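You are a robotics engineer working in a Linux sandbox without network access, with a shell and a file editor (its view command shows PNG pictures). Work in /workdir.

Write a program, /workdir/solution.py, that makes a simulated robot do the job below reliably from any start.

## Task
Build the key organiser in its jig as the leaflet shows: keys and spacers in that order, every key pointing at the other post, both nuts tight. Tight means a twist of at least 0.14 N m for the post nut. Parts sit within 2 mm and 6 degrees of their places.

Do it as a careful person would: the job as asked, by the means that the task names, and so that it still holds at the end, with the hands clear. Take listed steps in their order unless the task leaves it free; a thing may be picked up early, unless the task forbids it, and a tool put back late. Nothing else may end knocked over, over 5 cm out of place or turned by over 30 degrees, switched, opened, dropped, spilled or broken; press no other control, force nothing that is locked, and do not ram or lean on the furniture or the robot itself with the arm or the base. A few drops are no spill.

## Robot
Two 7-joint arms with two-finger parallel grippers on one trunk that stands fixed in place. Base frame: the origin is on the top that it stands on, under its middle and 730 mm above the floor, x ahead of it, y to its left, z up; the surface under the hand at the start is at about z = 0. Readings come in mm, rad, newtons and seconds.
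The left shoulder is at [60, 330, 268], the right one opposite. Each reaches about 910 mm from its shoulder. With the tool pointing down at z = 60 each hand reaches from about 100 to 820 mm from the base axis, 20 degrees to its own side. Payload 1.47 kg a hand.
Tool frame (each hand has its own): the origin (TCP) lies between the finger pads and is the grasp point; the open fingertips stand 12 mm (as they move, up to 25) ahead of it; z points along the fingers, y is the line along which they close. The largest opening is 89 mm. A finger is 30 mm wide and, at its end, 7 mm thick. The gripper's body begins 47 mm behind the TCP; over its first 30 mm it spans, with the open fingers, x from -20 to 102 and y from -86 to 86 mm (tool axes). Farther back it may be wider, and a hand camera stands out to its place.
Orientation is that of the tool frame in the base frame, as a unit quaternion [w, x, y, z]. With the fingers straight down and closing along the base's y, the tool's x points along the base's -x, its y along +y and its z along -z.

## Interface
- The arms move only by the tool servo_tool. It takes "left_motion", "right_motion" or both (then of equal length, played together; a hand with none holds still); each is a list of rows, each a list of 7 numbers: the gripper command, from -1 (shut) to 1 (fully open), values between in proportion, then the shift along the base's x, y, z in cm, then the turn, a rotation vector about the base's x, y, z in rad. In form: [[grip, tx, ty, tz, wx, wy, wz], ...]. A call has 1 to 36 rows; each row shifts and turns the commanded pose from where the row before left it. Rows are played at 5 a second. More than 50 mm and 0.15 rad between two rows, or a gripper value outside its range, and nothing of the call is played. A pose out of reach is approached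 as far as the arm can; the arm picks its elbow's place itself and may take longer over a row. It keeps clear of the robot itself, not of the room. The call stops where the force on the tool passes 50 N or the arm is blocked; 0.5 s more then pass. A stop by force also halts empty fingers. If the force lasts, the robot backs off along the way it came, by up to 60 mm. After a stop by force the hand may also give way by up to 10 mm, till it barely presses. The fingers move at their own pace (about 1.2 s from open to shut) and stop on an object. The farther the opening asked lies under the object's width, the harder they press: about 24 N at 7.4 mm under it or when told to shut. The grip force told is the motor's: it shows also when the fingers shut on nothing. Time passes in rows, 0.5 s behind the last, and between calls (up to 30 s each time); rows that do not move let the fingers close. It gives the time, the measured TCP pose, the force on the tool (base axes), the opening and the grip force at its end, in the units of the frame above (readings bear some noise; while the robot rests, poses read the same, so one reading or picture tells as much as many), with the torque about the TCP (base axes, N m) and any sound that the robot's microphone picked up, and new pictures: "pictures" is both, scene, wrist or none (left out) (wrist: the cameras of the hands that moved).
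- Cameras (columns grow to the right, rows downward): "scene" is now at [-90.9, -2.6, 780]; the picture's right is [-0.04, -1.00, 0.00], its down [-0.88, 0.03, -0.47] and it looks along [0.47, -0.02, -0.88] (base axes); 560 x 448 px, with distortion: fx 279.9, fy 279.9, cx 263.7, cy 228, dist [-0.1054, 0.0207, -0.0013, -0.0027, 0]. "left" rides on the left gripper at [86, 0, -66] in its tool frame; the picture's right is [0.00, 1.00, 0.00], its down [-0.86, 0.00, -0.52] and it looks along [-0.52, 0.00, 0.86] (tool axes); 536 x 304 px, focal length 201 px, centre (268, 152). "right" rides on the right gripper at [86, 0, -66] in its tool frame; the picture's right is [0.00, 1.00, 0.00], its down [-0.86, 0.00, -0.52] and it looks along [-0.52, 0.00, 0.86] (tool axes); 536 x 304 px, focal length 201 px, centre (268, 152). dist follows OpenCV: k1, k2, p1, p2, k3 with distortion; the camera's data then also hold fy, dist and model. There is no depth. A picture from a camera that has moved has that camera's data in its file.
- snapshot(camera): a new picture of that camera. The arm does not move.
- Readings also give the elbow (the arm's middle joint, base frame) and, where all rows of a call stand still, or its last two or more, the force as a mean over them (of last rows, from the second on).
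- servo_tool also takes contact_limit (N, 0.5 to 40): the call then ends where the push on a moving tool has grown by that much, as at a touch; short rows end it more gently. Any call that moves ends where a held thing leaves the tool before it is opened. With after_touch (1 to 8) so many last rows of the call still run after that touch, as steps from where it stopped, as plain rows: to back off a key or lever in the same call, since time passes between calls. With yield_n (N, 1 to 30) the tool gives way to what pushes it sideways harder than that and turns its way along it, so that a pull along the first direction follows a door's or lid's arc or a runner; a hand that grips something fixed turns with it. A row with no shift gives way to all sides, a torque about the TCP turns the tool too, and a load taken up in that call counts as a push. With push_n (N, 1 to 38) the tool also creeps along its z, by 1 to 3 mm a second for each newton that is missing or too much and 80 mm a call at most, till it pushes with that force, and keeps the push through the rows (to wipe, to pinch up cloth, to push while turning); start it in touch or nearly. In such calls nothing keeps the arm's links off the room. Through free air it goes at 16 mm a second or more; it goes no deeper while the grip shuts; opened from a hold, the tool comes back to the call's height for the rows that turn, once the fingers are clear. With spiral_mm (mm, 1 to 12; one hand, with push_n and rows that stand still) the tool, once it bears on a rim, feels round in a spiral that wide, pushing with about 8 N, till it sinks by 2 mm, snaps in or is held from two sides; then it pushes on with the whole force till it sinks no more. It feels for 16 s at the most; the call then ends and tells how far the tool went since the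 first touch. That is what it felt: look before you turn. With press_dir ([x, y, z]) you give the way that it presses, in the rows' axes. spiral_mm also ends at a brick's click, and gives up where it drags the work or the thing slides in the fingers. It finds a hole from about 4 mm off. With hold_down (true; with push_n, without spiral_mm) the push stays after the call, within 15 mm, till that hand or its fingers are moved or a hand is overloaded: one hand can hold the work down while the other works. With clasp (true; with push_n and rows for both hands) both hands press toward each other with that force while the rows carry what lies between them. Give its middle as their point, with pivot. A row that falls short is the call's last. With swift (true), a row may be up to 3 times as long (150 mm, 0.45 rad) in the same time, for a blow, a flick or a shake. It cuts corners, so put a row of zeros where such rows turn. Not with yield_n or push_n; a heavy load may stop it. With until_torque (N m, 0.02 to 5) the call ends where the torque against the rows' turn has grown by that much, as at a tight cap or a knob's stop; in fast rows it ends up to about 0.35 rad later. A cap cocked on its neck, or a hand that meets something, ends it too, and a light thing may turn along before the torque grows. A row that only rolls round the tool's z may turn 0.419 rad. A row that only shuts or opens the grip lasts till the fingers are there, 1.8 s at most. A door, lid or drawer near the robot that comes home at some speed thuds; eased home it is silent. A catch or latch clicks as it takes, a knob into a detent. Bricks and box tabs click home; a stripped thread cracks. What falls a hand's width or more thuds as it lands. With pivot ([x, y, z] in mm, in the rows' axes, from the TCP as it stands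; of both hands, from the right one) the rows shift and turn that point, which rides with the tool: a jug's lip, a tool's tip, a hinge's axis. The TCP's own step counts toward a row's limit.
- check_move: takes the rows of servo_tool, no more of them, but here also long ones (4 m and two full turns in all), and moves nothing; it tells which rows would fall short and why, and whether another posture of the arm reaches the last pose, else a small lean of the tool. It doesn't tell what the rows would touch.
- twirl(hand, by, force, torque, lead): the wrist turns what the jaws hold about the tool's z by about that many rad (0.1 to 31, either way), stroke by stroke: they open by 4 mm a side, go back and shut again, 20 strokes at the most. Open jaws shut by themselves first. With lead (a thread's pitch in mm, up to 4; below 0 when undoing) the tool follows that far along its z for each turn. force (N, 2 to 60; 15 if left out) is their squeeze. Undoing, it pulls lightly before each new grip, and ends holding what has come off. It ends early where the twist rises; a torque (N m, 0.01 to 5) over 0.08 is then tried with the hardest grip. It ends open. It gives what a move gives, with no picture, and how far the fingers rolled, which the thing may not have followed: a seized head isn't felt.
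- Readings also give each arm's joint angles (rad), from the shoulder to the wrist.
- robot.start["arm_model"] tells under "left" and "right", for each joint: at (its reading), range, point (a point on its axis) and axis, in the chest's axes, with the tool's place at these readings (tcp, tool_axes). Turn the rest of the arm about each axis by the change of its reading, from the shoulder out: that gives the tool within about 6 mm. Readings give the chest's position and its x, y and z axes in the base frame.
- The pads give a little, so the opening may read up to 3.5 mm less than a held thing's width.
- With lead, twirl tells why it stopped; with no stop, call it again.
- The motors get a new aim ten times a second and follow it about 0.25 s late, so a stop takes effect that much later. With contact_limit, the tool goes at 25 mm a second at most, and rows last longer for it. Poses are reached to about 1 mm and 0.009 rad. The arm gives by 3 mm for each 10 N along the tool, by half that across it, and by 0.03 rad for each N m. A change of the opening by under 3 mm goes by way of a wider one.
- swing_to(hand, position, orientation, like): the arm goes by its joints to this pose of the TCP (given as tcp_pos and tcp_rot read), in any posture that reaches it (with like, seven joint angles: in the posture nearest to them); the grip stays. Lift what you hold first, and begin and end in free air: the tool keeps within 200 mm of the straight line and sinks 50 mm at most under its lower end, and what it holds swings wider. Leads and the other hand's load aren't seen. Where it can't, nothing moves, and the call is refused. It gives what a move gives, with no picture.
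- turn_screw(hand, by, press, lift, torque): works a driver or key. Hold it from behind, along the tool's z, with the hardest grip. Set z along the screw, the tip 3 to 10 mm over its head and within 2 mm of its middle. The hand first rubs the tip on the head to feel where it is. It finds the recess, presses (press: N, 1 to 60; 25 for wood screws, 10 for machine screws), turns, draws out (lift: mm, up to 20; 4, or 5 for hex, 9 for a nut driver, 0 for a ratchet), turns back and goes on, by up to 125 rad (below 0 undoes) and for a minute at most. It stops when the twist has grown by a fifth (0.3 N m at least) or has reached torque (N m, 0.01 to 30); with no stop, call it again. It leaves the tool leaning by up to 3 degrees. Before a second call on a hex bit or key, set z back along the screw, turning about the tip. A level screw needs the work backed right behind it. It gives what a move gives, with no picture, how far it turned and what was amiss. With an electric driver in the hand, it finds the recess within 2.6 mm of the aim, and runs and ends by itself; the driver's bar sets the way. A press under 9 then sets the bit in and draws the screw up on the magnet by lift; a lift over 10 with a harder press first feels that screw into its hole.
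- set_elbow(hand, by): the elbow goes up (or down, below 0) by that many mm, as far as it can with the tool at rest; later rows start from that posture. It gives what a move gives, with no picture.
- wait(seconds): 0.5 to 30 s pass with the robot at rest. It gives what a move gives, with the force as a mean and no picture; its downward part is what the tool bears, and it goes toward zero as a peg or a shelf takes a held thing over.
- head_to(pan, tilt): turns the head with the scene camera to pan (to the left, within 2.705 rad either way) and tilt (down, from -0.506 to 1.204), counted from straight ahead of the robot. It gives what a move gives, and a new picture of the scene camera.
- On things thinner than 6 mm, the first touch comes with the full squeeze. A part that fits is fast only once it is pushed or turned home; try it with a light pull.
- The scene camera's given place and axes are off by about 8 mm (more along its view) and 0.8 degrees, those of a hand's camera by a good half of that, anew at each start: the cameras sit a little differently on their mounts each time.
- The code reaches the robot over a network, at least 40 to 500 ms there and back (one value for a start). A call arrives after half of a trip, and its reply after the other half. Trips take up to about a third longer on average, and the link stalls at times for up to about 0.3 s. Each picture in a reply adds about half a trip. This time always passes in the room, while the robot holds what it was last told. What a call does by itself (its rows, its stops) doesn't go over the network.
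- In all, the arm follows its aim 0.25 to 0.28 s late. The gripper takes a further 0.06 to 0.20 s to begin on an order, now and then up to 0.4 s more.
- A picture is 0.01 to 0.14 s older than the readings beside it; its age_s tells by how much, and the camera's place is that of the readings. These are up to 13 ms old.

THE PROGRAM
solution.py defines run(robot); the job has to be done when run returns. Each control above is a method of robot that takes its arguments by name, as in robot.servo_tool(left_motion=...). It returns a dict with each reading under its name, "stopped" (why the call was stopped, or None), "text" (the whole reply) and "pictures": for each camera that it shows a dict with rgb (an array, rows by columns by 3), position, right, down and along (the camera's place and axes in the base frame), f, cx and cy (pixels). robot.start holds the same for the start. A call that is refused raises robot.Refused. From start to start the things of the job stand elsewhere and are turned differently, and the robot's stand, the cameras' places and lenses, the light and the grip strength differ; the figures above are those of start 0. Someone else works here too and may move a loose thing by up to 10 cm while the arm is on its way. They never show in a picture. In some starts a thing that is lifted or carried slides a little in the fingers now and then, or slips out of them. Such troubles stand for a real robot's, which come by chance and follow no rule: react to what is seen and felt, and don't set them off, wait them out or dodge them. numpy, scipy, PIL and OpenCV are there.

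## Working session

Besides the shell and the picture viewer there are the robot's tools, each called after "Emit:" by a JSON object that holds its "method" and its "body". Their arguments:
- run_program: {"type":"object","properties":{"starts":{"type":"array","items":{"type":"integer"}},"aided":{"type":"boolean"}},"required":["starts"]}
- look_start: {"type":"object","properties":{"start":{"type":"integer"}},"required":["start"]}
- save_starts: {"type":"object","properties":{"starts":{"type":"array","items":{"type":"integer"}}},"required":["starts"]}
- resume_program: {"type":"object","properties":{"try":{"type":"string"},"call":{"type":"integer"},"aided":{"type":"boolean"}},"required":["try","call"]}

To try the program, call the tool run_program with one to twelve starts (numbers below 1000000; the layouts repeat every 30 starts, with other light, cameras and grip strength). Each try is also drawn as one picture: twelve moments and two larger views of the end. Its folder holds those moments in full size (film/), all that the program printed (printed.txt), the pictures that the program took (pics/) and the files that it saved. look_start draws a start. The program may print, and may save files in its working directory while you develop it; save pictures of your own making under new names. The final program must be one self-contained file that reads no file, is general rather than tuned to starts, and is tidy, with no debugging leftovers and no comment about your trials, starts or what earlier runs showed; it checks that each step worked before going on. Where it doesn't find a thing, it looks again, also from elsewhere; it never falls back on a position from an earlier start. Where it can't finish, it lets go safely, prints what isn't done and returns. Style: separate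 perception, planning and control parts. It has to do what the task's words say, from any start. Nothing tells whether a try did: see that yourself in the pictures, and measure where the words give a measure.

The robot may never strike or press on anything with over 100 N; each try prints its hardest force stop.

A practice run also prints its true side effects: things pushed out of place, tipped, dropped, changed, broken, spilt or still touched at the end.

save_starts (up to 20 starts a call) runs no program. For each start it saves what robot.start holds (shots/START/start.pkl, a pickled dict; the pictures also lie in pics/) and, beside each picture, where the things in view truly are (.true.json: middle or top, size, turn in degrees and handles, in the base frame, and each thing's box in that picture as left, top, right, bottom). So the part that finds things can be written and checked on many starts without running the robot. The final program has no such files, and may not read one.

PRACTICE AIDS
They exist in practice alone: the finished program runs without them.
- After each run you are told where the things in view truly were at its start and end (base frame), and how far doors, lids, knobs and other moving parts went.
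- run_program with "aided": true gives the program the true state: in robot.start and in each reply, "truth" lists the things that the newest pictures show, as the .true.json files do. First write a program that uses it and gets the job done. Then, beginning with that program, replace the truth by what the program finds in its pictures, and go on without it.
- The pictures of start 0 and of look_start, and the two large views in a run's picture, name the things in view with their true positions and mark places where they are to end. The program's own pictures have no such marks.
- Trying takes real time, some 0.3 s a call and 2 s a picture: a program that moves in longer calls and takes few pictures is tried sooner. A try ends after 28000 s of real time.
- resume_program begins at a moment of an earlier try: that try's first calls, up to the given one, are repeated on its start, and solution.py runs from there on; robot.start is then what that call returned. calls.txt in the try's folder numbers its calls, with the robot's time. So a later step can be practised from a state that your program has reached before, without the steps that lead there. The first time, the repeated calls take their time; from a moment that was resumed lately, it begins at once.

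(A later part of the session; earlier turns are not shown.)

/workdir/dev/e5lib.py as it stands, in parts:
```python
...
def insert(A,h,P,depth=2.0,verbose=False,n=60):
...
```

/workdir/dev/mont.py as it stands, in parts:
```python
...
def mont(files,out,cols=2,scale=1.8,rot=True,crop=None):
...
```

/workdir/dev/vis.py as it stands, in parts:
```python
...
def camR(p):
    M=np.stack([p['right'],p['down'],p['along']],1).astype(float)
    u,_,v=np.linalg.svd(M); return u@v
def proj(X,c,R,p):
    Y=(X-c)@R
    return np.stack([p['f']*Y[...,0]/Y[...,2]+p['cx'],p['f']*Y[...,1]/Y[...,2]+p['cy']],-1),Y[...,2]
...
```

```bash
cd /workdir; cat dev/d1.py; cat dev/ba.py; cat dev/mont.py; cat dev/base.py
```

```text
import numpy as np, pickle
from scipy.spatial.transform import Rotation
DOWN = np.diag([-1.0, 1.0, -1.0])
CAM_P = np.array([86.,0,-66])
def rot(axis,a): return Rotation.from_euler(axis,a,degrees=True).as_matrix()
def tool_axes(yaw,pitch): return rot('z',yaw)@rot('y',pitch)@DOWN
def q2R(q): return Rotation.from_quat([q[1],q[2],q[3],q[0]]).as_matrix()
class Hand:
    def __init__(s,robot,side):
        s.robot,s.side=robot,side; s.yaw=s.pitch=0.; s.grip=1.; s.read(robot.start); s.aim=s.pos.copy()
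    def read(s,r):
        s.r=r; s.pos=np.array(r[s.side+'_tcp_pos'],float); s.axes=q2R(r[s.side+'_tcp_rot'])
    def count(s,p,yaw,pitch): return max(1,int(np.ceil(max(np.linalg.norm(p-s.aim)/45,np.radians(np.hypot(yaw-s.yaw,pitch-s.pitch))/.14))))
    def rows(s,p,yaw,pitch,n):
        Rs=[tool_axes(s.yaw+(yaw-s.yaw)*t,s.pitch+(pitch-s.pitch)*t) for t in np.linspace(0,1,n+1)]
        return [[s.grip,*map(float,(p-s.aim)/n/10),*map(float,Rotation.from_matrix(b@a.T).as_rotvec())] for a,b in zip(Rs,Rs[1:])]
PICS=[]
def move(goals,tag=None,pictures='wrist'):
    n=max(h.count(*g) for h,g in goals.items())
    k={h.side+'_motion':h.rows(*g,n)+[[h.grip,0,0,0,0,0,0]]*(1 if tag else 0) for h,g in goals.items()}
    if tag: k['pictures']=pictures
    r=next(iter(goals)).robot.servo_tool(**k)
    for h,g in goals.items():
        h.read(r); h.aim,h.yaw,h.pitch=np.array(g[0],float),g[1],g[2]
        e=np.linalg.norm(h.pos-h.aim); a=Rotation.from_matrix(h.axes@tool_axes(h.yaw,h.pitch).T).magnitude()
        if e>6 or a>.03 or r['stopped']: print(tag,h.side,'off',round(e),round(a,2),r['stopped'],[l for l in r['text'].split('\n') if 'reach' in l])
    if tag:
        for c,p in r['pictures'].items():
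            d=dict(p); d.update(tag=tag,side=c,truth=r['truth'])
            if c!='scene': d['tcp']=(np.array(r[c+'_tcp_pos']),q2R(r[c+'_tcp_rot'])); d['q']=r[c+'_joint angles']
            PICS.append(d)
    return r
def cam(c,yaw,pitch): return (np.array(c,float)-tool_axes(yaw,pitch)@CAM_P,yaw,pitch)
def find(tr,name): return [t for t in tr if t['name']==name]
def run(robot):
    tr=robot.start['truth']; L,R=Hand(robot,'left'),Hand(robot,'right')
    B=np.array(find(tr,'key organiser work board')[0]['centre']); B[2]=15
    move({L:cam(B+[0,200,230],0,31),R:cam(B+[-40,-200,230],0,31)},'survey')
    move({L:cam(B+[-130,200,230],0,31),R:cam(B+[-170,-200,230],0,31)},'front')
    for yaw,pitch,z in ((50,0,115),(100,-15,115),(170,10,115)):
        move({L:(B+[0,210,z],yaw,pitch),R:(B+[0,-210,z],-yaw,pitch)},'cal')
    move({L:(B+[-5,0,90],180,0),R:(B+[0,-330,150],-90,0)},'jig')
    move({L:(B+[-5,0,90],90,0)},'jig')
    move({L:(B+[-5,0,90],0,0)},'jig')
    lf=np.array(find(tr,'key organiser leaflet')[0]['centre'])
    move({L:cam(lf+[-215,0,235],0,-25)},'leaflet')
    move({L:(B+[0,330,150],90,0)})
    move({R:(B+[-5,0,90],-90,0)},'jig')
    move({R:(B+[-5,0,90],0,0)},'jig')
    for t in find(R.r['truth'],'post nut') if len(find(tr,'post nut'))<2 else find(tr,'post nut'):
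        c=np.array(t['centre'])
        move({R:cam(c+[0,0,170],0,31)},'nut')
        move({R:cam(c+[50,70,150],0,38)},'nut')
        move({R:cam(c+[90,-20,150],0,50)},'nut')
    pickle.dump(PICS,open('pics.pkl','wb'))
import pickle,numpy as np,sys
sys.path.insert(0,'dev')
from vis import *
P=pickle.load(open('dev/p6.pkl','rb'))
B=np.array([350,46,15.])
np.set_printoptions(suppress=True,precision=2,linewidth=200)
P=[p for p in P if p['side']=='left']
M=[grid_meas(p,p['c'],p['R'],B,1.5) for p in P]
rv=lambda w:Rot.from_rotvec(w).as_matrix()
IX=[]
for X,u,n in M:
    d=X-B; isx=np.abs((d[:,0]+12.5)%25-12.5)<.1
    IX.append((isx,np.where(isx,np.round(d[:,0]/25)+5,np.round(d[:,1]/25)+13+11).astype(int)))
def pr(X,c,R,p,k):
    Y=(X-c)@R; x=Y[:,:2]/Y[:,2:]; r2=(x*x).sum(1)[:,None]
    x=x*(1+k[3]*.01*r2)
    return x*[p['f']+k[0],p['f']+k[0]+k[4]]+[p['cx']+k[1],p['cy']+k[2]]
def res(v):
    out=[];k=v[:5];lo=v[5:43]
    for i,(p,(X,u,n)) in enumerate(zip(P,M)):
        w=v[43+6*i:49+6*i]; isx,j=IX[i]
        Xo=X+np.stack([isx*lo[j],~isx*lo[j],0*j],1)
        out.append(((pr(Xo,p['c']+w[:3],rv(w[3:]*.01)@p['R'],p,k)-u)*n).sum(1))
    return np.concatenate(out+[lo*.5])
s=least_squares(res,np.zeros(43+6*len(P)),loss='soft_l1',f_scale=.2,max_nfev=12)
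print('intr',s.x[:5],'med',np.median(np.abs(res(s.x)))); print('xlines',s.x[5:16]);print('ylines',s.x[16:43])
for i,p in enumerate(P):
    w=s.x[43+6*i:49+6*i]; p['c']=p['c']+w[:3]; p['R']=rv(w[3:]*.01)@p['R']; p['k']=s.x[:5]
pickle.dump(P,open('dev/p6b.pkl','wb'))
for name in ('cam','tcp'):
    T=[(p['position'],camR(p)) if name=='cam' else p['tcp'] for p in P]
    X0=(T[0][1].T@(P[0]['c']-T[0][0]),T[0][1].T@P[0]['R'])
    def res2(v):
        o=[]
        for p,(t,R) in zip(P,T):
            c=t+R@(X0[0]+v[:3]); Rc=R@X0[1]@rv(v[3:6]*1e-3)
            Rb=rv(v[9:12]*1e-3); c=B+Rb@(c-B)+v[6:9]; Rc=Rb@Rc
            pt=p['c']+p['R']@[0,25,122]
            o.append(np.r_[c+Rc@[0,25,122]-pt,Rot.from_matrix(Rc@p['R'].T).as_rotvec()*100])
        return np.array(o)
    s2=least_squares(lambda v:res2(v).ravel(),np.zeros(12))
    r=res2(s2.x); print(name,'X',X0[0]+s2.x[:3],'base',s2.x[6:],'rms',r.std(0)); 
    print(r[:,:3].T)
import sys,cv2,numpy as np
def mont(files,out,cols=2,scale=1.8,rot=True,crop=None):
    ims=[]
    for f in files:
        im=cv2.imread(f) if isinstance(f,str) else f
        if crop: im=im[crop[1]:crop[3],crop[0]:crop[2]]
        if rot: im=im[::-1,::-1]
        im=cv2.resize(im,None,fx=scale,fy=scale,interpolation=cv2.INTER_CUBIC)
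        if isinstance(f,str): cv2.putText(im,f.split('/')[-1][:-4],(3,14),0,0.5,(0,255,255),1)
        ims.append(im)
    H=max(i.shape[0] for i in ims); W=max(i.shape[1] for i in ims)
    ims=[cv2.copyMakeBorder(i,0,H-i.shape[0],0,W-i.shape[1],0) for i in ims]
    while len(ims)%cols: ims.append(np.zeros_like(ims[0]))
    cv2.imwrite(out,np.vstack([np.hstack(ims[i:i+cols]) for i in range(0,len(ims),cols)]))
if __name__=='__main__':
    mont(sys.argv[4:],sys.argv[1],int(sys.argv[2]),float(sys.argv[3]))
import numpy as np, cv2, pickle, math
from scipy.spatial.transform import Rotation as Rot

DOWN = np.array([[-1.,0,0],[0,1,0],[0,0,-1]])
CAM_P = np.array([86.,0,-66])
def q2R(q): return Rot.from_quat([q[1],q[2],q[3],q[0]]).as_matrix()
def R2q(R):
    x,y,z,w=Rot.from_matrix(R).as_quat(); return [w,x,y,z]
def Rz(a): return Rot.from_euler('z',a,degrees=True).as_matrix()
def Ry(a): return Rot.from_euler('y',a,degrees=True).as_matrix()
def Rx(a): return Rot.from_euler('x',a,degrees=True).as_matrix()
def gcmd(w): return float(np.clip(w/89*2-1,-1,1))
class Arm:
    def __init__(s,robot,side):
        s.r=robot; s.side=side; s.last=robot.start
        s.p=np.array(robot.start[side+'_tcp_pos'],float); s.R=q2R(robot.start[side+'_tcp_rot']); s.g=gcmd(robot.start[side+'_grip_width'])
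    def meas(s): return np.array(s.last[s.side+'_tcp_pos'],float), q2R(s.last[s.side+'_tcp_rot'])
    def rows(s,rows,**k):
        s.last=s.r.servo_tool(**{s.side+'_motion':[list(map(float,r)) for r in rows]},**k)
        return s.last
    def go(s,p=None,R=None,w=None,step=40,hold=0,**k):
        p=s.p if p is None else np.array(p,float); R=s.R if R is None else R
        if w is not None: s.g=gcmd(w)
        d=p-s.p; rv=Rot.from_matrix(R@s.R.T).as_rotvec()
        n=max(1,int(np.ceil(max(np.linalg.norm(d)/step,np.linalg.norm(rv)/0.14))))
        rows=[[s.g,*(d/n/10),*(rv/n)]]*n+[[s.g,0,0,0,0,0,0]]*hold
        while len(rows)>36:
            s.rows(rows[:36]); rows=rows[36:]
        r=s.rows(rows,**k)
        s.p,s.R=p,R
        if r['stopped']:
            s.p,s.R=s.meas()
        return r
    def cam_to(s,c,R,**k):
        return s.go(np.array(c,float)-R@CAM_P,R,**k)
def find(tr,name): return [t for t in (tr['things'] if isinstance(tr,dict) else tr) if t['name']==name]
```

```bash
cd /workdir; mkdir -p view; cat > /tmp/v1.py <<'E'
import pickle,sys,cv2,numpy as np
sys.path.insert(0,'dev')
from mont import mont
for s in (2,13,25,26):
    P=pickle.load(open(f'runs/011_start{s}/pics.pkl','rb'))
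    print(s,[(i,p['tag'],p['side'][0]) for i,p in enumerate(P)])
P=pickle.load(open('runs/011_start2/pics.pkl','rb'))
mont([p['rgb'][...,::-1].copy() for p in P if p['tag'] in('survey','front','jig','leaflet')],'view/a.png',3,1.2)
mont([p['rgb'][...,::-1].copy() for p in P if p['tag'] in('nut',)],'view/b.png',3,1.2)
E
python /tmp/v1.py
```

```text
2 [(0, 'survey', 'r'), (1, 'survey', 'l'), (2, 'front', 'r'), (3, 'front', 'l'), (4, 'cal', 'r'), (5, 'cal', 'l'), (6, 'cal', 'r'), (7, 'cal', 'l'), (8, 'cal', 'r'), (9, 'cal', 'l'), (10, 'jig', 'r'), (11, 'jig', 'l'), (12, 'jig', 'l'), (13, 'jig', 'l'), (14, 'leaflet', 'l'), (15, 'jig', 'r'), (16, 'jig', 'r'), (17, 'nut', 'r'), (18, 'nut', 'r'), (19, 'nut', 'r'), (20, 'nut', 'r'), (21, 'nut', 'r'), (22, 'nut', 'r')]
13 [(0, 'survey', 'r'), (1, 'survey', 'l'), (2, 'front', 'r'), (3, 'front', 'l'), (4, 'cal', 'r'), (5, 'cal', 'l'), (6, 'cal', 'r'), (7, 'cal', 'l'), (8, 'cal', 'r'), (9, 'cal', 'l'), (10, 'jig', 'r'), (11, 'jig', 'l'), (12, 'jig', 'l'), (13, 'jig', 'l'), (14, 'leaflet', 'l'), (15, 'jig', 'r'), (16, 'jig', 'r'), (17, 'nut', 'r'), (18, 'nut', 'r'), (19, 'nut', 'r'), (20, 'nut', 'r'), (21, 'nut', 'r'), (22, 'nut', 'r')]
25 [(0, 'survey', 'r'), (1, 'survey', 'l'), (2, 'front', 'r'), (3, 'front', 'l'), (4, 'cal', 'r'), (5, 'cal', 'l'), (6, 'cal', 'r'), (7, 'cal', 'l'), (8, 'cal', 'r'), (9, 'cal', 'l'), (10, 'jig', 'r'), (11, 'jig', 'l'), (12, 'jig', 'l'), (13, 'jig', 'l'), (14, 'leaflet', 'l'), (15, 'jig', 'r'), (16, 'jig', 'r'), (17, 'nut', 'r'), (18, 'nut', 'r'), (19, 'nut', 'r'), (20, 'nut', 'r'), (21, 'nut', 'r'), (22, 'nut', 'r')]
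26 [(0, 'survey', 'r'), (1, 'survey', 'l'), (2, 'front', 'r'), (3, 'front', 'l'), (4, 'cal', 'r'), (5, 'cal', 'l'), (6, 'cal', 'r'), (7, 'cal', 'l'), (8, 'cal', 'r'), (9, 'cal', 'l'), (10, 'jig', 'r'), (11, 'jig', 'l'), (12, 'jig', 'l'), (13, 'jig', 'l'), (14, 'leaflet', 'l'), (15, 'jig', 'r'), (16, 'jig', 'r'), (17, 'nut', 'r'), (18, 'nut', 'r'), (19, 'nut', 'r')]
```

View /workdir/view/a.png

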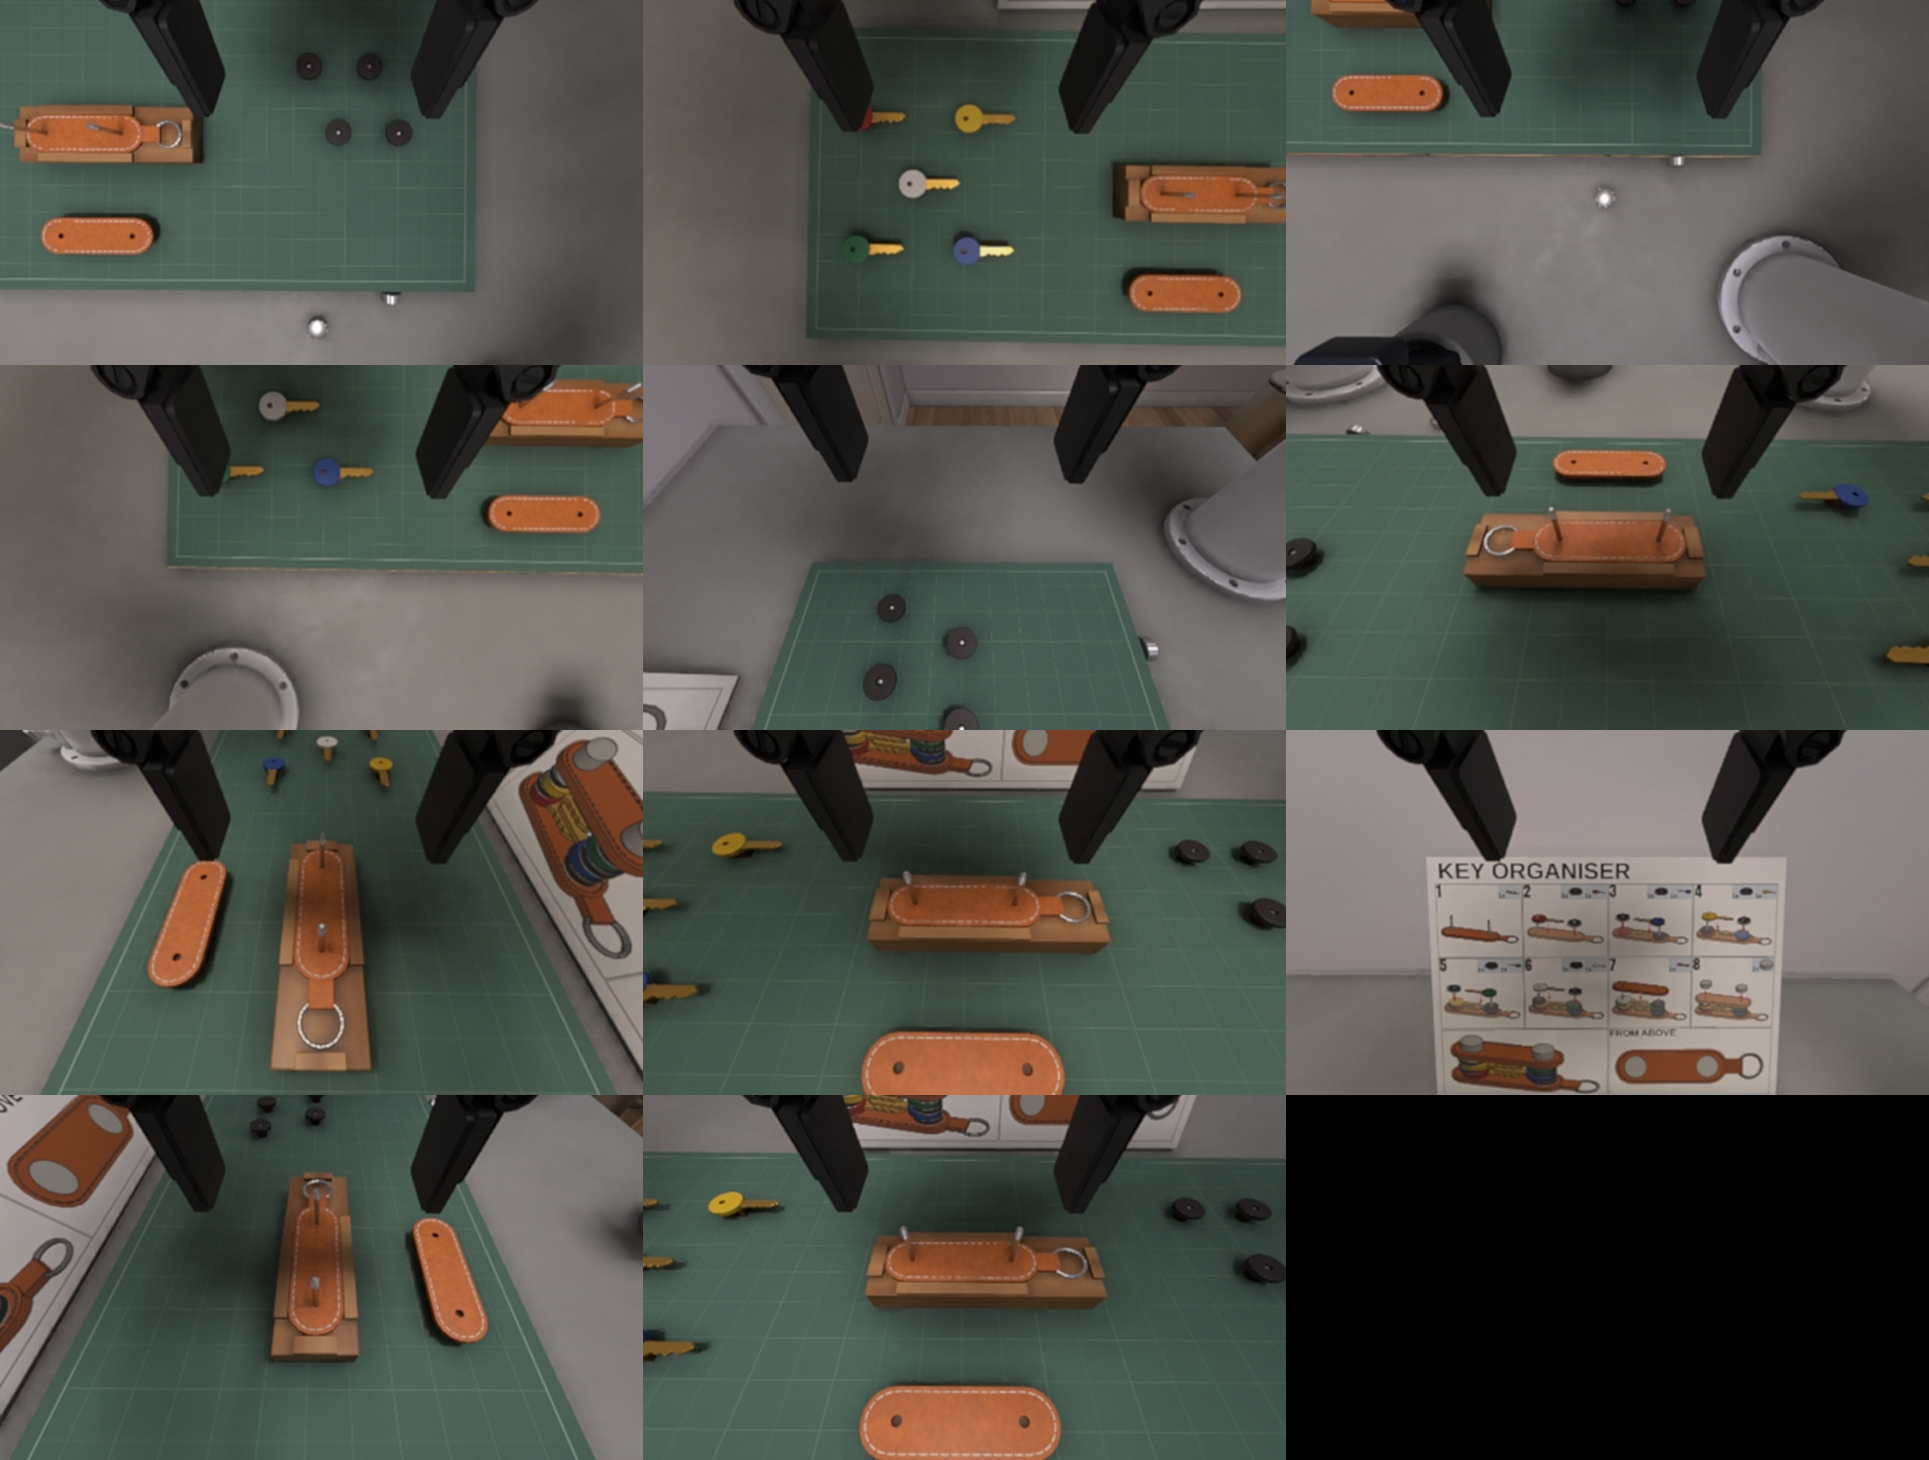

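View /workdir/view/b.png

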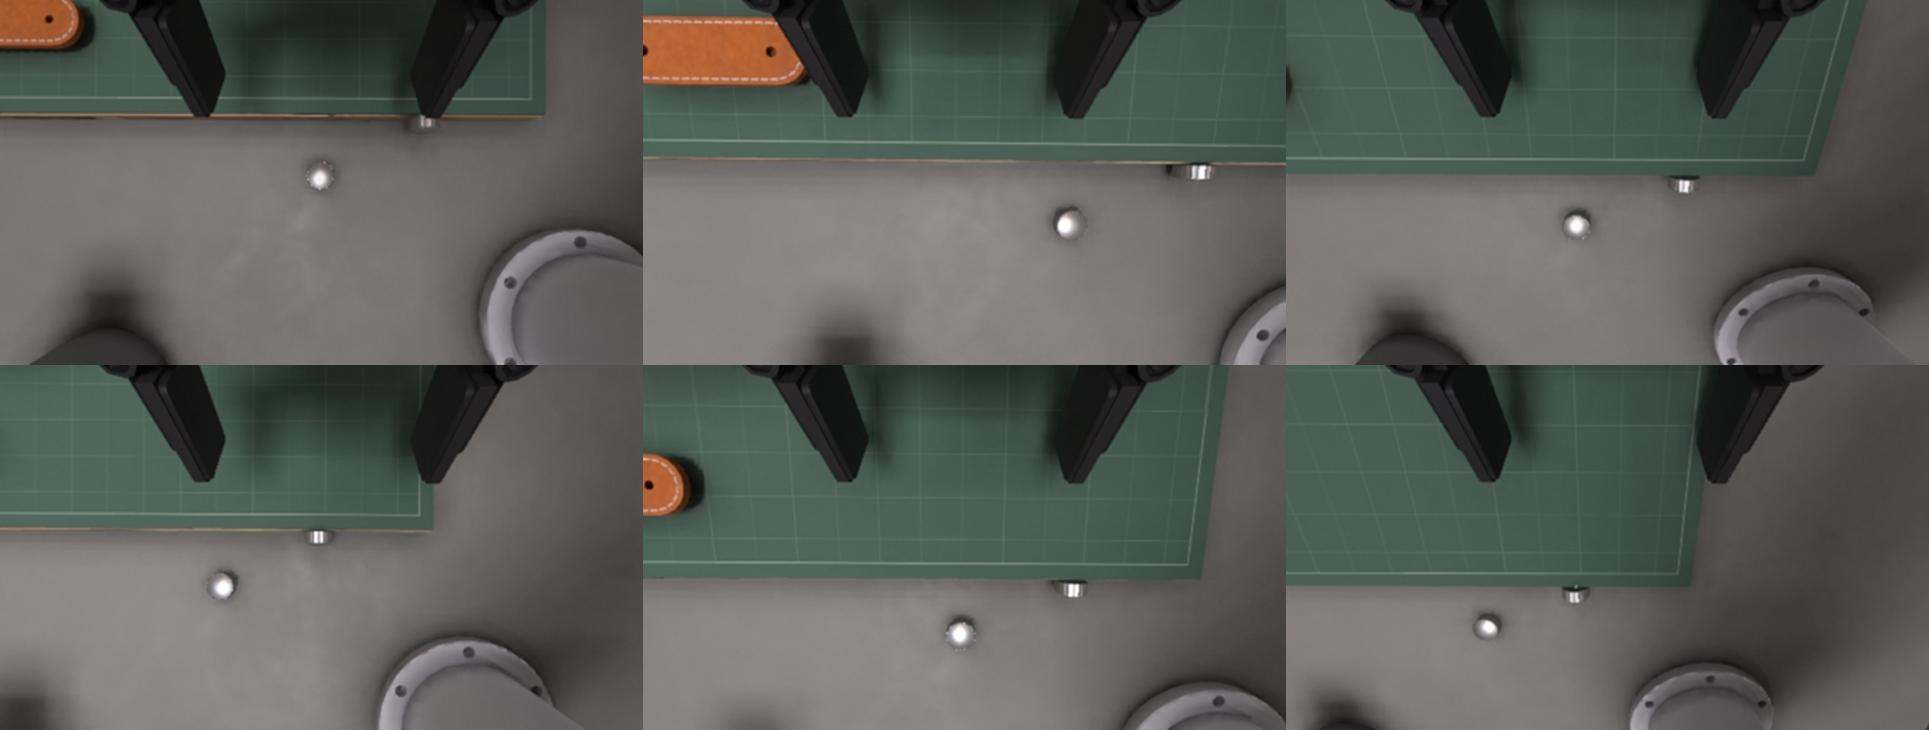

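```bash
cd /workdir; cat > /tmp/v1.py <<'E'
import pickle,sys,cv2,numpy as np
sys.path.insert(0,'dev')
from mont import mont
from vis import *
ims=[]
for s in (2,13,25,26):
    P=pickle.load(open(f'runs/011_start{s}/pics.pkl','rb'))
    nuts={}
    for p in P:
        for t in p['truth']:
            if t['name']=='post nut': nuts[tuple(np.round(np.array(t['centre'])/5))]=t
    for t in nuts.values():
        print(s,{k:v for k,v in t.items() if k not in('name','box')})
        row=[]
        for p in P:
            if p['tag'] in ('nut','survey','front') and p['side']=='right':
                uv,d=proj(np.array(t['centre'],float),np.array(p['position']),camR(p),p)
                if d>0 and 10<uv[0]<526 and 10<uv[1]<294:
                    c=cv2.getRectSubPix(p['rgb'],(48,48),(float(uv[0]),float(uv[1])))[::-1,::-1,::-1]
                    row.append(cv2.resize(c,None,fx=4.5,fy=4.5,interpolation=cv2.INTER_CUBIC))
        row=row[:8]+[np.zeros((216,216,3),np.uint8)]*(8-len(row))
        ims.append(np.hstack(row))
cv2.imwrite('view/a.png',np.vstack(ims))
E
python /tmp/v1.py
```

```text
2 {'centre': [160.0, -153.0, 5.0], 'size': [20.0, 19.0, 10.0], 'yaw': -165.0, 'tilt': 0, 'foot_top_z': [0.0, 10.0]}
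2 {'centre': [194.0, -224.0, 10.0], 'size': [20.0, 19.0, 10.0], 'yaw': 90.0, 'tilt': 90, 'foot_top_z': [0.0, 19.0]}
13 {'centre': [245.0, -129.0, 20.0], 'size': [20.0, 19.0, 10.0], 'yaw': -103.0, 'tilt': 0, 'foot_top_z': [15.0, 25.0]}
13 {'centre': [187.0, -228.0, 10.0], 'size': [20.0, 19.0, 10.0], 'yaw': 89.0, 'tilt': 90, 'foot_top_z': [-3.0, 22.0]}
25 {'centre': [236.0, -250.0, 20.0], 'size': [20.0, 19.0, 10.0], 'yaw': -66.0, 'tilt': 0, 'foot_top_z': [15.0, 25.0]}
25 {'centre': [167.0, -292.0, 5.0], 'size': [20.0, 19.0, 10.0], 'yaw': 67.0, 'tilt': 180, 'foot_top_z': [0.0, 10.0]}
26 {'centre': [213.0, -294.0, 20.0], 'size': [20.0, 19.0, 10.0], 'yaw': 12.0, 'tilt': 0, 'foot_top_z': [15.0, 25.0]}
26 {'centre': [252.0, -397.0, 20.0], 'size': [20.0, 19.0, 10.0], 'yaw': -11.0, 'tilt': 0, 'foot_top_z': [15.0, 25.0]}
```

View /workdir/view/a.png

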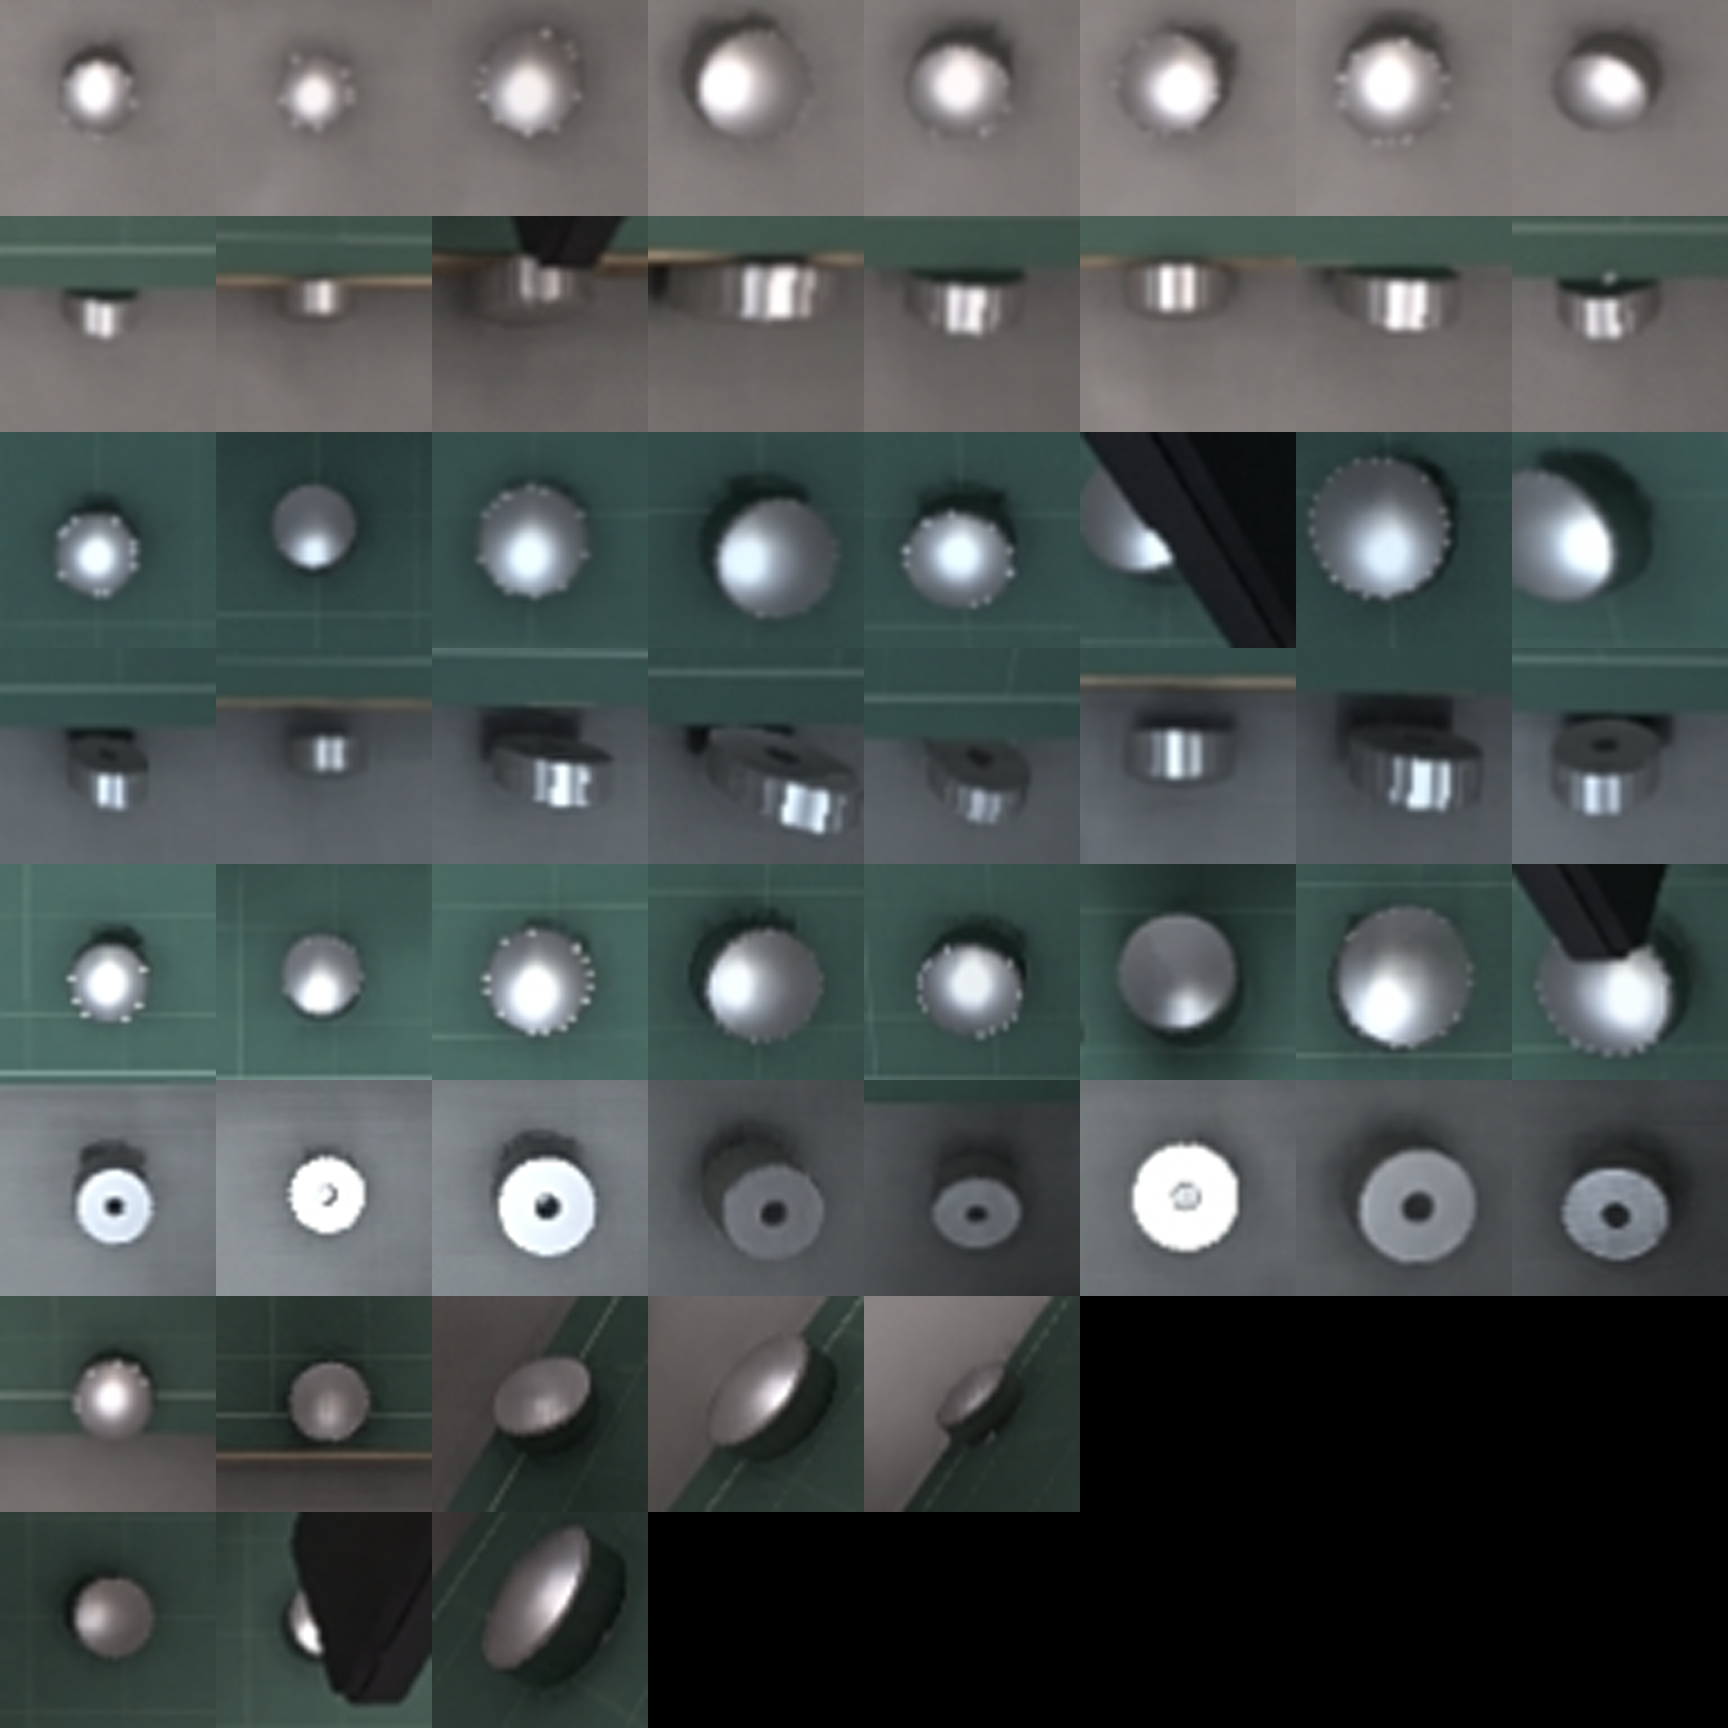

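```bash
cd /workdir; cat > /tmp/v2.py <<'E'
import pickle,sys,cv2,json,glob,numpy as np
ims=[]
for s in range(30):
    st=pickle.load(open(f'shots/{s}/start.pkl','rb'))
    im=st['pictures']['scene']['rgb'][...,::-1][60:400,40:520].copy(); im=cv2.resize(im,None,fx=.66,fy=.66,interpolation=cv2.INTER_AREA); cv2.putText(im,str(s),(3,16),0,.6,(0,255,255),2); ims.append(im)
    T={}
    for f in glob.glob(f'shots/{s}/**/*.true.json',recursive=True):
        j=json.load(open(f)); j=j['things'] if isinstance(j,dict) else j
        for t in j: T[(t['name'],tuple(t.get('centre',[0])))]=t
    B=[t['centre'] for t in T.values() if 'work board' in t['name']][0]
    print(s,B[:2],[(int(t['centre'][0]),int(t['centre'][1]),int(t['centre'][2]),'rel',int(t['centre'][0]-B[0]),int(t['centre'][1]-B[1]),t['tilt']) for t in T.values() if t['name']=='post nut'])
cv2.imwrite('view/a.png',np.vstack([np.hstack(ims[i:i+6]) for i in range(0,30,6)]))
print({k:(v if k!='rgb' else v.shape) for k,v in st['pictures']['scene'].items()})
print([k for k in st])
E
python /tmp/v2.py
```

```text
0 [350.0, 46.0] [(301, -87, 20, 'rel', -49, -133, 0), (172, -214, 5, 'rel', -178, -260, 180)]
1 [300.0, -4.0] [(134, -178, 5, 'rel', -166, -174, 0), (262, -238, 20, 'rel', -38, -234, 0)]
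2 [350.0, 46.0] [(160, -153, 5, 'rel', -190, -199, 0), (194, -224, 10, 'rel', -156, -270, 90)]
3 [300.0, -54.0] [(167, -258, 20, 'rel', -133, -204, 0), (186, -296, 20, 'rel', -114, -242, 0)]
4 [350.0, 46.0] [(261, -98, 20, 'rel', -89, -144, 0), (182, -195, 5, 'rel', -168, -241, 0)]
5 [300.0, -4.0] [(139, -193, 5, 'rel', -161, -189, 0), (191, -280, 20, 'rel', -109, -276, 0)]
6 [350.0, -104.0] [(190, -302, 5, 'rel', -160, -198, 0), (242, -356, 20, 'rel', -108, -252, 0)]
7 [350.0, 46.0] [(187, -96, 5, 'rel', -163, -142, 0), (189, -200, 5, 'rel', -161, -246, 0)]
8 [350.0, -104.0] [(299, -321, 20, 'rel', -51, -217, 0), (297, -373, 20, 'rel', -53, -269, 0)]
9 [300.0, 46.0] [(213, -44, 20, 'rel', -87, -90, 0), (263, -218, 20, 'rel', -37, -264, 0)]
10 [300.0, -4.0] [(133, -221, 5, 'rel', -167, -217, 0), (263, -275, 20, 'rel', -37, -271, 0)]
11 [350.0, -104.0] [(301, -268, 20, 'rel', -49, -164, 0), (201, -339, 20, 'rel', -149, -235, 0)]
12 [300.0, -54.0] [(152, -269, 20, 'rel', -148, -215, 0), (196, -297, 20, 'rel', -104, -243, 0)]
13 [350.0, 46.0] [(245, -129, 20, 'rel', -105, -175, 0), (187, -228, 10, 'rel', -163, -274, 90)]
14 [300.0, -4.0] [(114, -168, 10, 'rel', -186, -164, 90), (248, -293, 20, 'rel', -52, -289, 0)]
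15 [300.0, -4.0] [(277, -146, 20, 'rel', -23, -142, 0), (152, -244, 20, 'rel', -148, -240, 0)]
16 [300.0, -4.0] [(249, -174, 20, 'rel', -51, -170, 0), (204, -293, 20, 'rel', -96, -289, 0)]
17 [350.0, -54.0] [(259, -157, 20, 'rel', -91, -103, 0), (236, -306, 20, 'rel', -114, -252, 0)]
18 [300.0, -54.0] [(283, -169, 20, 'rel', -17, -115, 0), (257, -305, 20, 'rel', -43, -251, 0)]
19 [350.0, -54.0] [(251, -219, 20, 'rel', -99, -165, 0), (177, -292, 5, 'rel', -173, -238, 0)]
20 [350.0, -54.0] [(332, -221, 20, 'rel', -18, -167, 0), (262, -312, 20, 'rel', -88, -258, 0)]
21 [300.0, -4.0] [(198, -125, 20, 'rel', -102, -121, 0), (211, -241, 20, 'rel', -89, -237, 0)]
22 [300.0, -4.0] [(259, -189, 20, 'rel', -41, -185, 0), (176, -250, 20, 'rel', -124, -246, 0)]
23 [350.0, -4.0] [(222, -233, 20, 'rel', -128, -229, 0), (207, -297, 20, 'rel', -143, -293, 0)]
24 [350.0, 46.0] [(177, -91, 5, 'rel', -173, -137, 0), (179, -248, 5, 'rel', -171, -294, 0)]
25 [350.0, -54.0] [(236, -250, 20, 'rel', -114, -196, 0), (167, -292, 5, 'rel', -183, -238, 180)]
26 [350.0, -104.0] [(213, -294, 20, 'rel', -137, -190, 0)]
27 [350.0, 46.0] [(245, -126, 20, 'rel', -105, -172, 0), (187, -239, 10, 'rel', -163, -285, 90)]
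28 [350.0, -54.0] [(239, -258, 20, 'rel', -111, -204, 0), (182, -300, 5, 'rel', -168, -246, 0)]
29 [300.0, -54.0] [(281, -207, 20, 'rel', -19, -153, 0), (179, -344, 20, 'rel', -121, -290, 0)]
{'position': array([-92.8, -13.3, 779.3]), 'right': array([-0.1919, -0.9814,  0.    ]), 'down': array([-0.8708,  0.1703, -0.4612]), 'along': array([ 0.4526, -0.0885, -0.8873]), 'f': 304.5, 'cx': 263.7, 'cy': 228.0, 'fy': 304.5, 'dist': array([-0.1054,  0.0207, -0.0013, -0.0027,  0.    ]), 'model': 'radial', 'age_s': 0.092, 'rgb': (448, 560, 3)}
['stopped', 'text', 'time', 'left_tcp_pos', 'left_tcp_rot', 'left_force', 'left_ft_torque', 'left_grip_width', 'left_finger_force', 'left_joint angles', 'left_elbow', 'right_tcp_pos', 'right_tcp_rot', 'right_force', 'right_ft_torque', 'right_grip_width', 'right_finger_force', 'right_joint angles', 'right_elbow', 'chest position', 'chest axes', 'head pan, tilt', 'pictures', 'arm_model']
```

View /workdir/view/a.png

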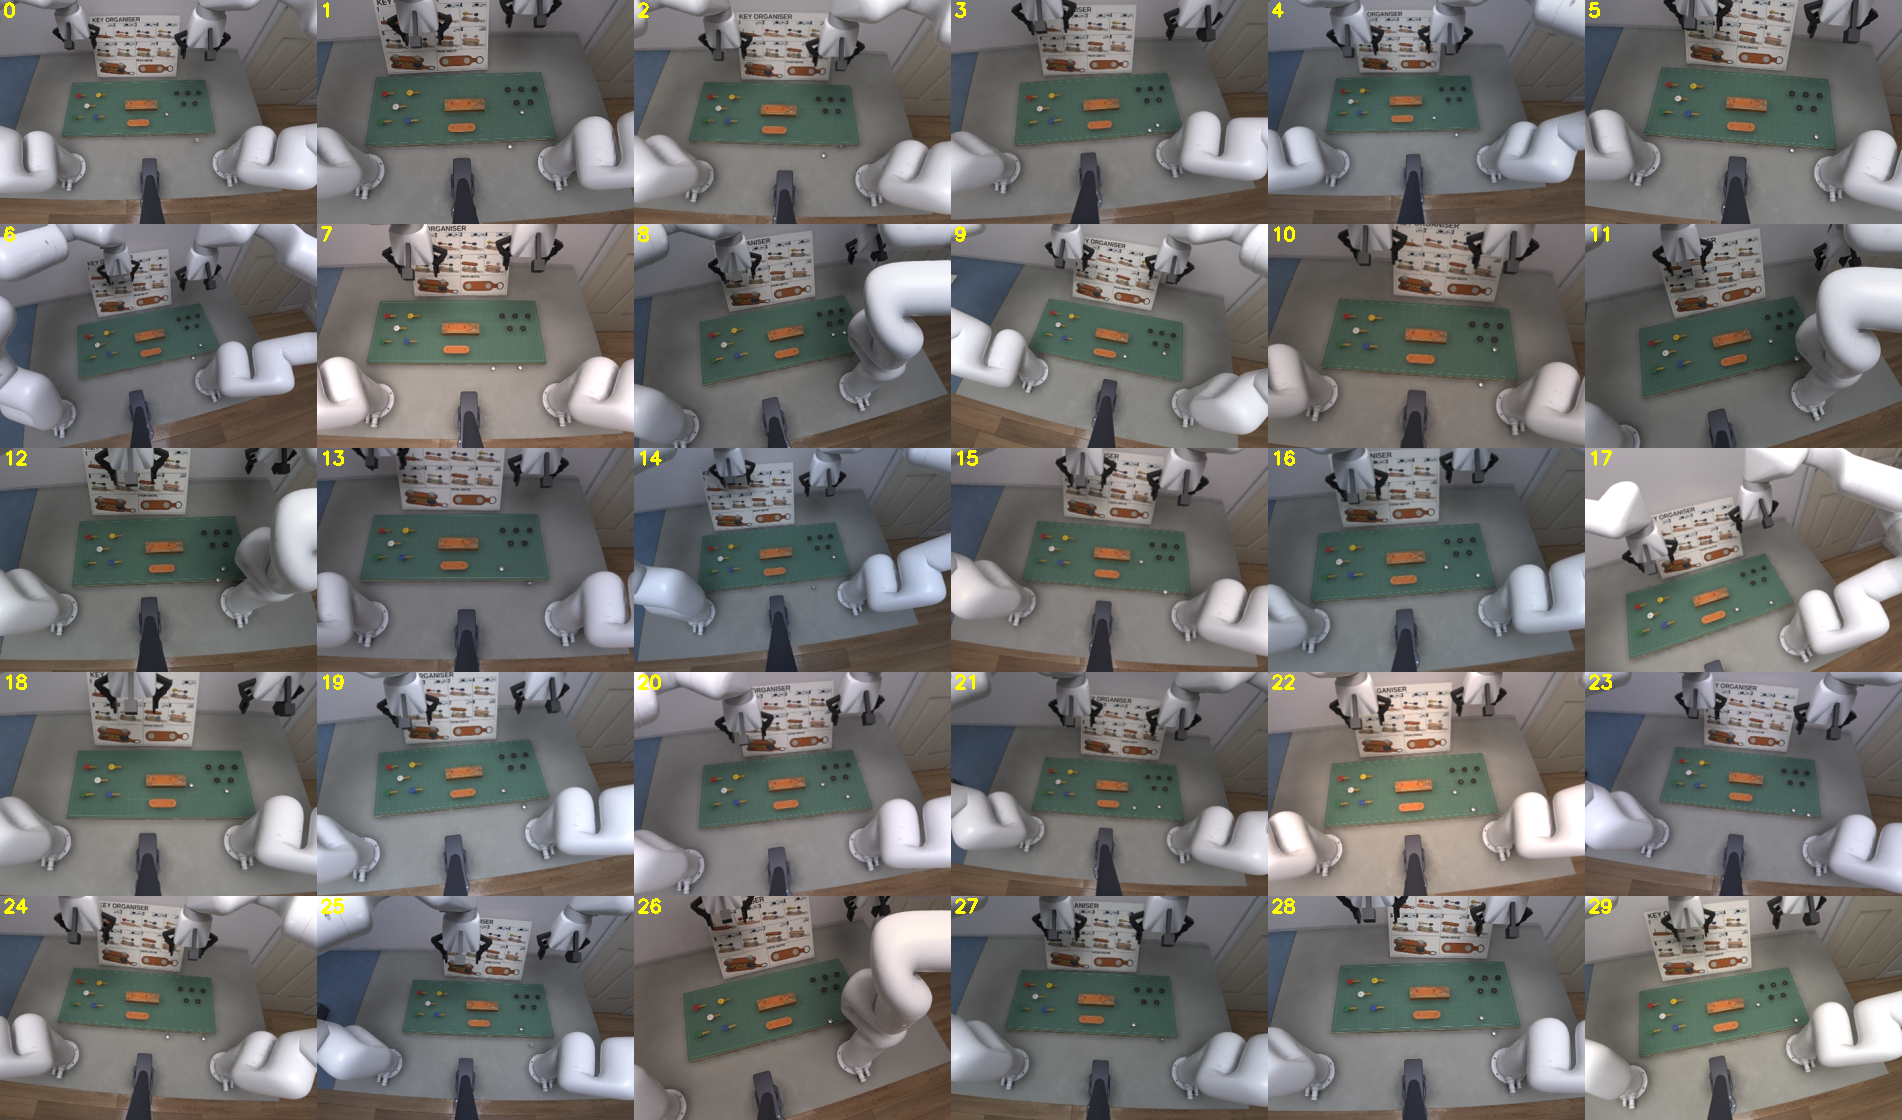

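```bash
cd /workdir; cat > /tmp/v3.py <<'E'
import pickle,numpy as np
np.set_printoptions(suppress=True,precision=2,linewidth=200)
for s in range(0,30):
    st=pickle.load(open(f'shots/{s}/start.pkl','rb'))
    if s in (0,1,6,8,9,11,12,17,26,29): print(s,np.round(st['left_tcp_pos']),np.array(st['left_joint angles']),np.round(st['right_tcp_pos']),np.array(st['right_joint angles']))
m=st['arm_model']
for side in ('left','right'):
    print(side,{k:v for k,v in m[side].items() if k!='joints'})
    for j in m[side]['joints']: print(j)
for s in (2,26):
  P=pickle.load(open(f'runs/011_start{s}/pics.pkl','rb'))
  for p in P:
    if p['side']=='right' or s==2: print(s,p['tag'],p['side'],np.round(p['tcp'][0]),np.array(p['q']))
E
python /tmp/v3.py
```

```text
0 [468. 250. 295.] [ 1.29 -0.4  -0.93  2.06 -0.32  1.33 -2.67] [ 354. -168.  348.] [ 1.1  -0.55 -0.43  2.15 -0.22  1.5  -2.4 ]
1 [379.  99. 293.] [ 0.86 -0.29 -0.2   2.15 -0.06  1.28 -2.46] [ 417. -202.  316.] [ 1.41 -0.56 -0.82  2.11 -0.4   1.44 -2.42]
6 [503. -27. 272.] [ 0.44  0.33  0.29  1.5  -0.1   1.32 -2.4 ] [ 357. -295.  324.] [ 1.21 -0.91 -0.68  2.28 -0.52  1.64 -2.43]
8 [462.  21. 277.] [ 0.42  0.1   0.25  1.78 -0.03  1.26 -2.47] [ 461. -445.  273.] [-1.32 -0.35  0.91  2.12  0.29  1.26  2.62]
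9 [408. 218. 312.] [ 1.45 -0.67 -0.84  2.15 -0.48  1.49 -2.37] [ 446. -125.  285.] [ 0.81 -0.14 -0.3   2.03 -0.04  1.25 -2.62]
11 [463. -11. 317.] [ 0.44  0.17  0.29  1.58 -0.05  1.4  -2.4 ] [ 409. -494.  274.] [-1.2  -0.4   0.65  2.22  0.25  1.26  2.48]
12 [319.  27. 379.] [ 0.78 -0.26  0.07  1.87  0.02  1.52 -2.29] [ 449. -403.  285.] [-1.05 -0.4   0.74  2.15  0.27  1.3   2.71]
17 [384.  79. 287.] [ 0.69 -0.23 -0.03  2.11 -0.01  1.26 -2.48] [ 382. -261.  348.] [ 1.29 -0.76 -0.71  2.14 -0.47  1.62 -2.43]
26 [463. -12. 351.] [ 0.45  0.19  0.29  1.46 -0.05  1.5  -2.4 ] [ 455. -464.  286.] [-1.17 -0.29  0.75  2.09  0.21  1.28  2.64]
29 [463.  12. 281.] [ 0.45  0.12  0.23  1.75 -0.03  1.28 -2.45] [ 360. -290.  370.] [ 1.3  -0.88 -0.67  2.12 -0.51  1.76 -2.41]
left {'at': [0.44942, 0.12165, 0.23405, 1.74725, -0.02985, 1.27496, -2.45044], 'range': [[-3.05433, 3.05433], [-2.02458, 2.05949], [-3.05433, 3.05433], [-0.05236, 3.15905], [-3.05433, 3.05433], [-1.65806, 3.10669], [-3.05433, 3.05433]], 'point': [[60.0, 330.0, 0.0], [60.0, 330.0, 0.0], [92.0, 314.5, 290.9], [132.4, 281.6, 284.7], [403.9, 60.3, 259.3], [403.9, 60.3, 259.3], [462.6, 11.8, 162.4]], 'axis': [[0.0, 0.0, -1.0], [0.4345, 0.9007, 0.0], [-0.1093, 0.0527, -0.9926], [0.63, 0.7761, -0.0282], [-0.7378, 0.6093, 0.2905], [0.6369, 0.7709, 0.0004], [-0.001, 0.0003, 1.0]], 'slides': [False, False, False, False, False, False, False], 'tcp': [462.7, 11.8, 12.6], 'tool_axes': [[-1.0, -0.0007, -0.001], [-0.0007, 1.0, -0.0003], [0.001, -0.0003, -1.0]]}Traceback (most recent call last):
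  File "/tmp/v3.py", line 9, in <module>
    for j in m[side]['joints']: print(j)
             ~~~~~~~^^^^^^^^^^
KeyError: 'joints'
```

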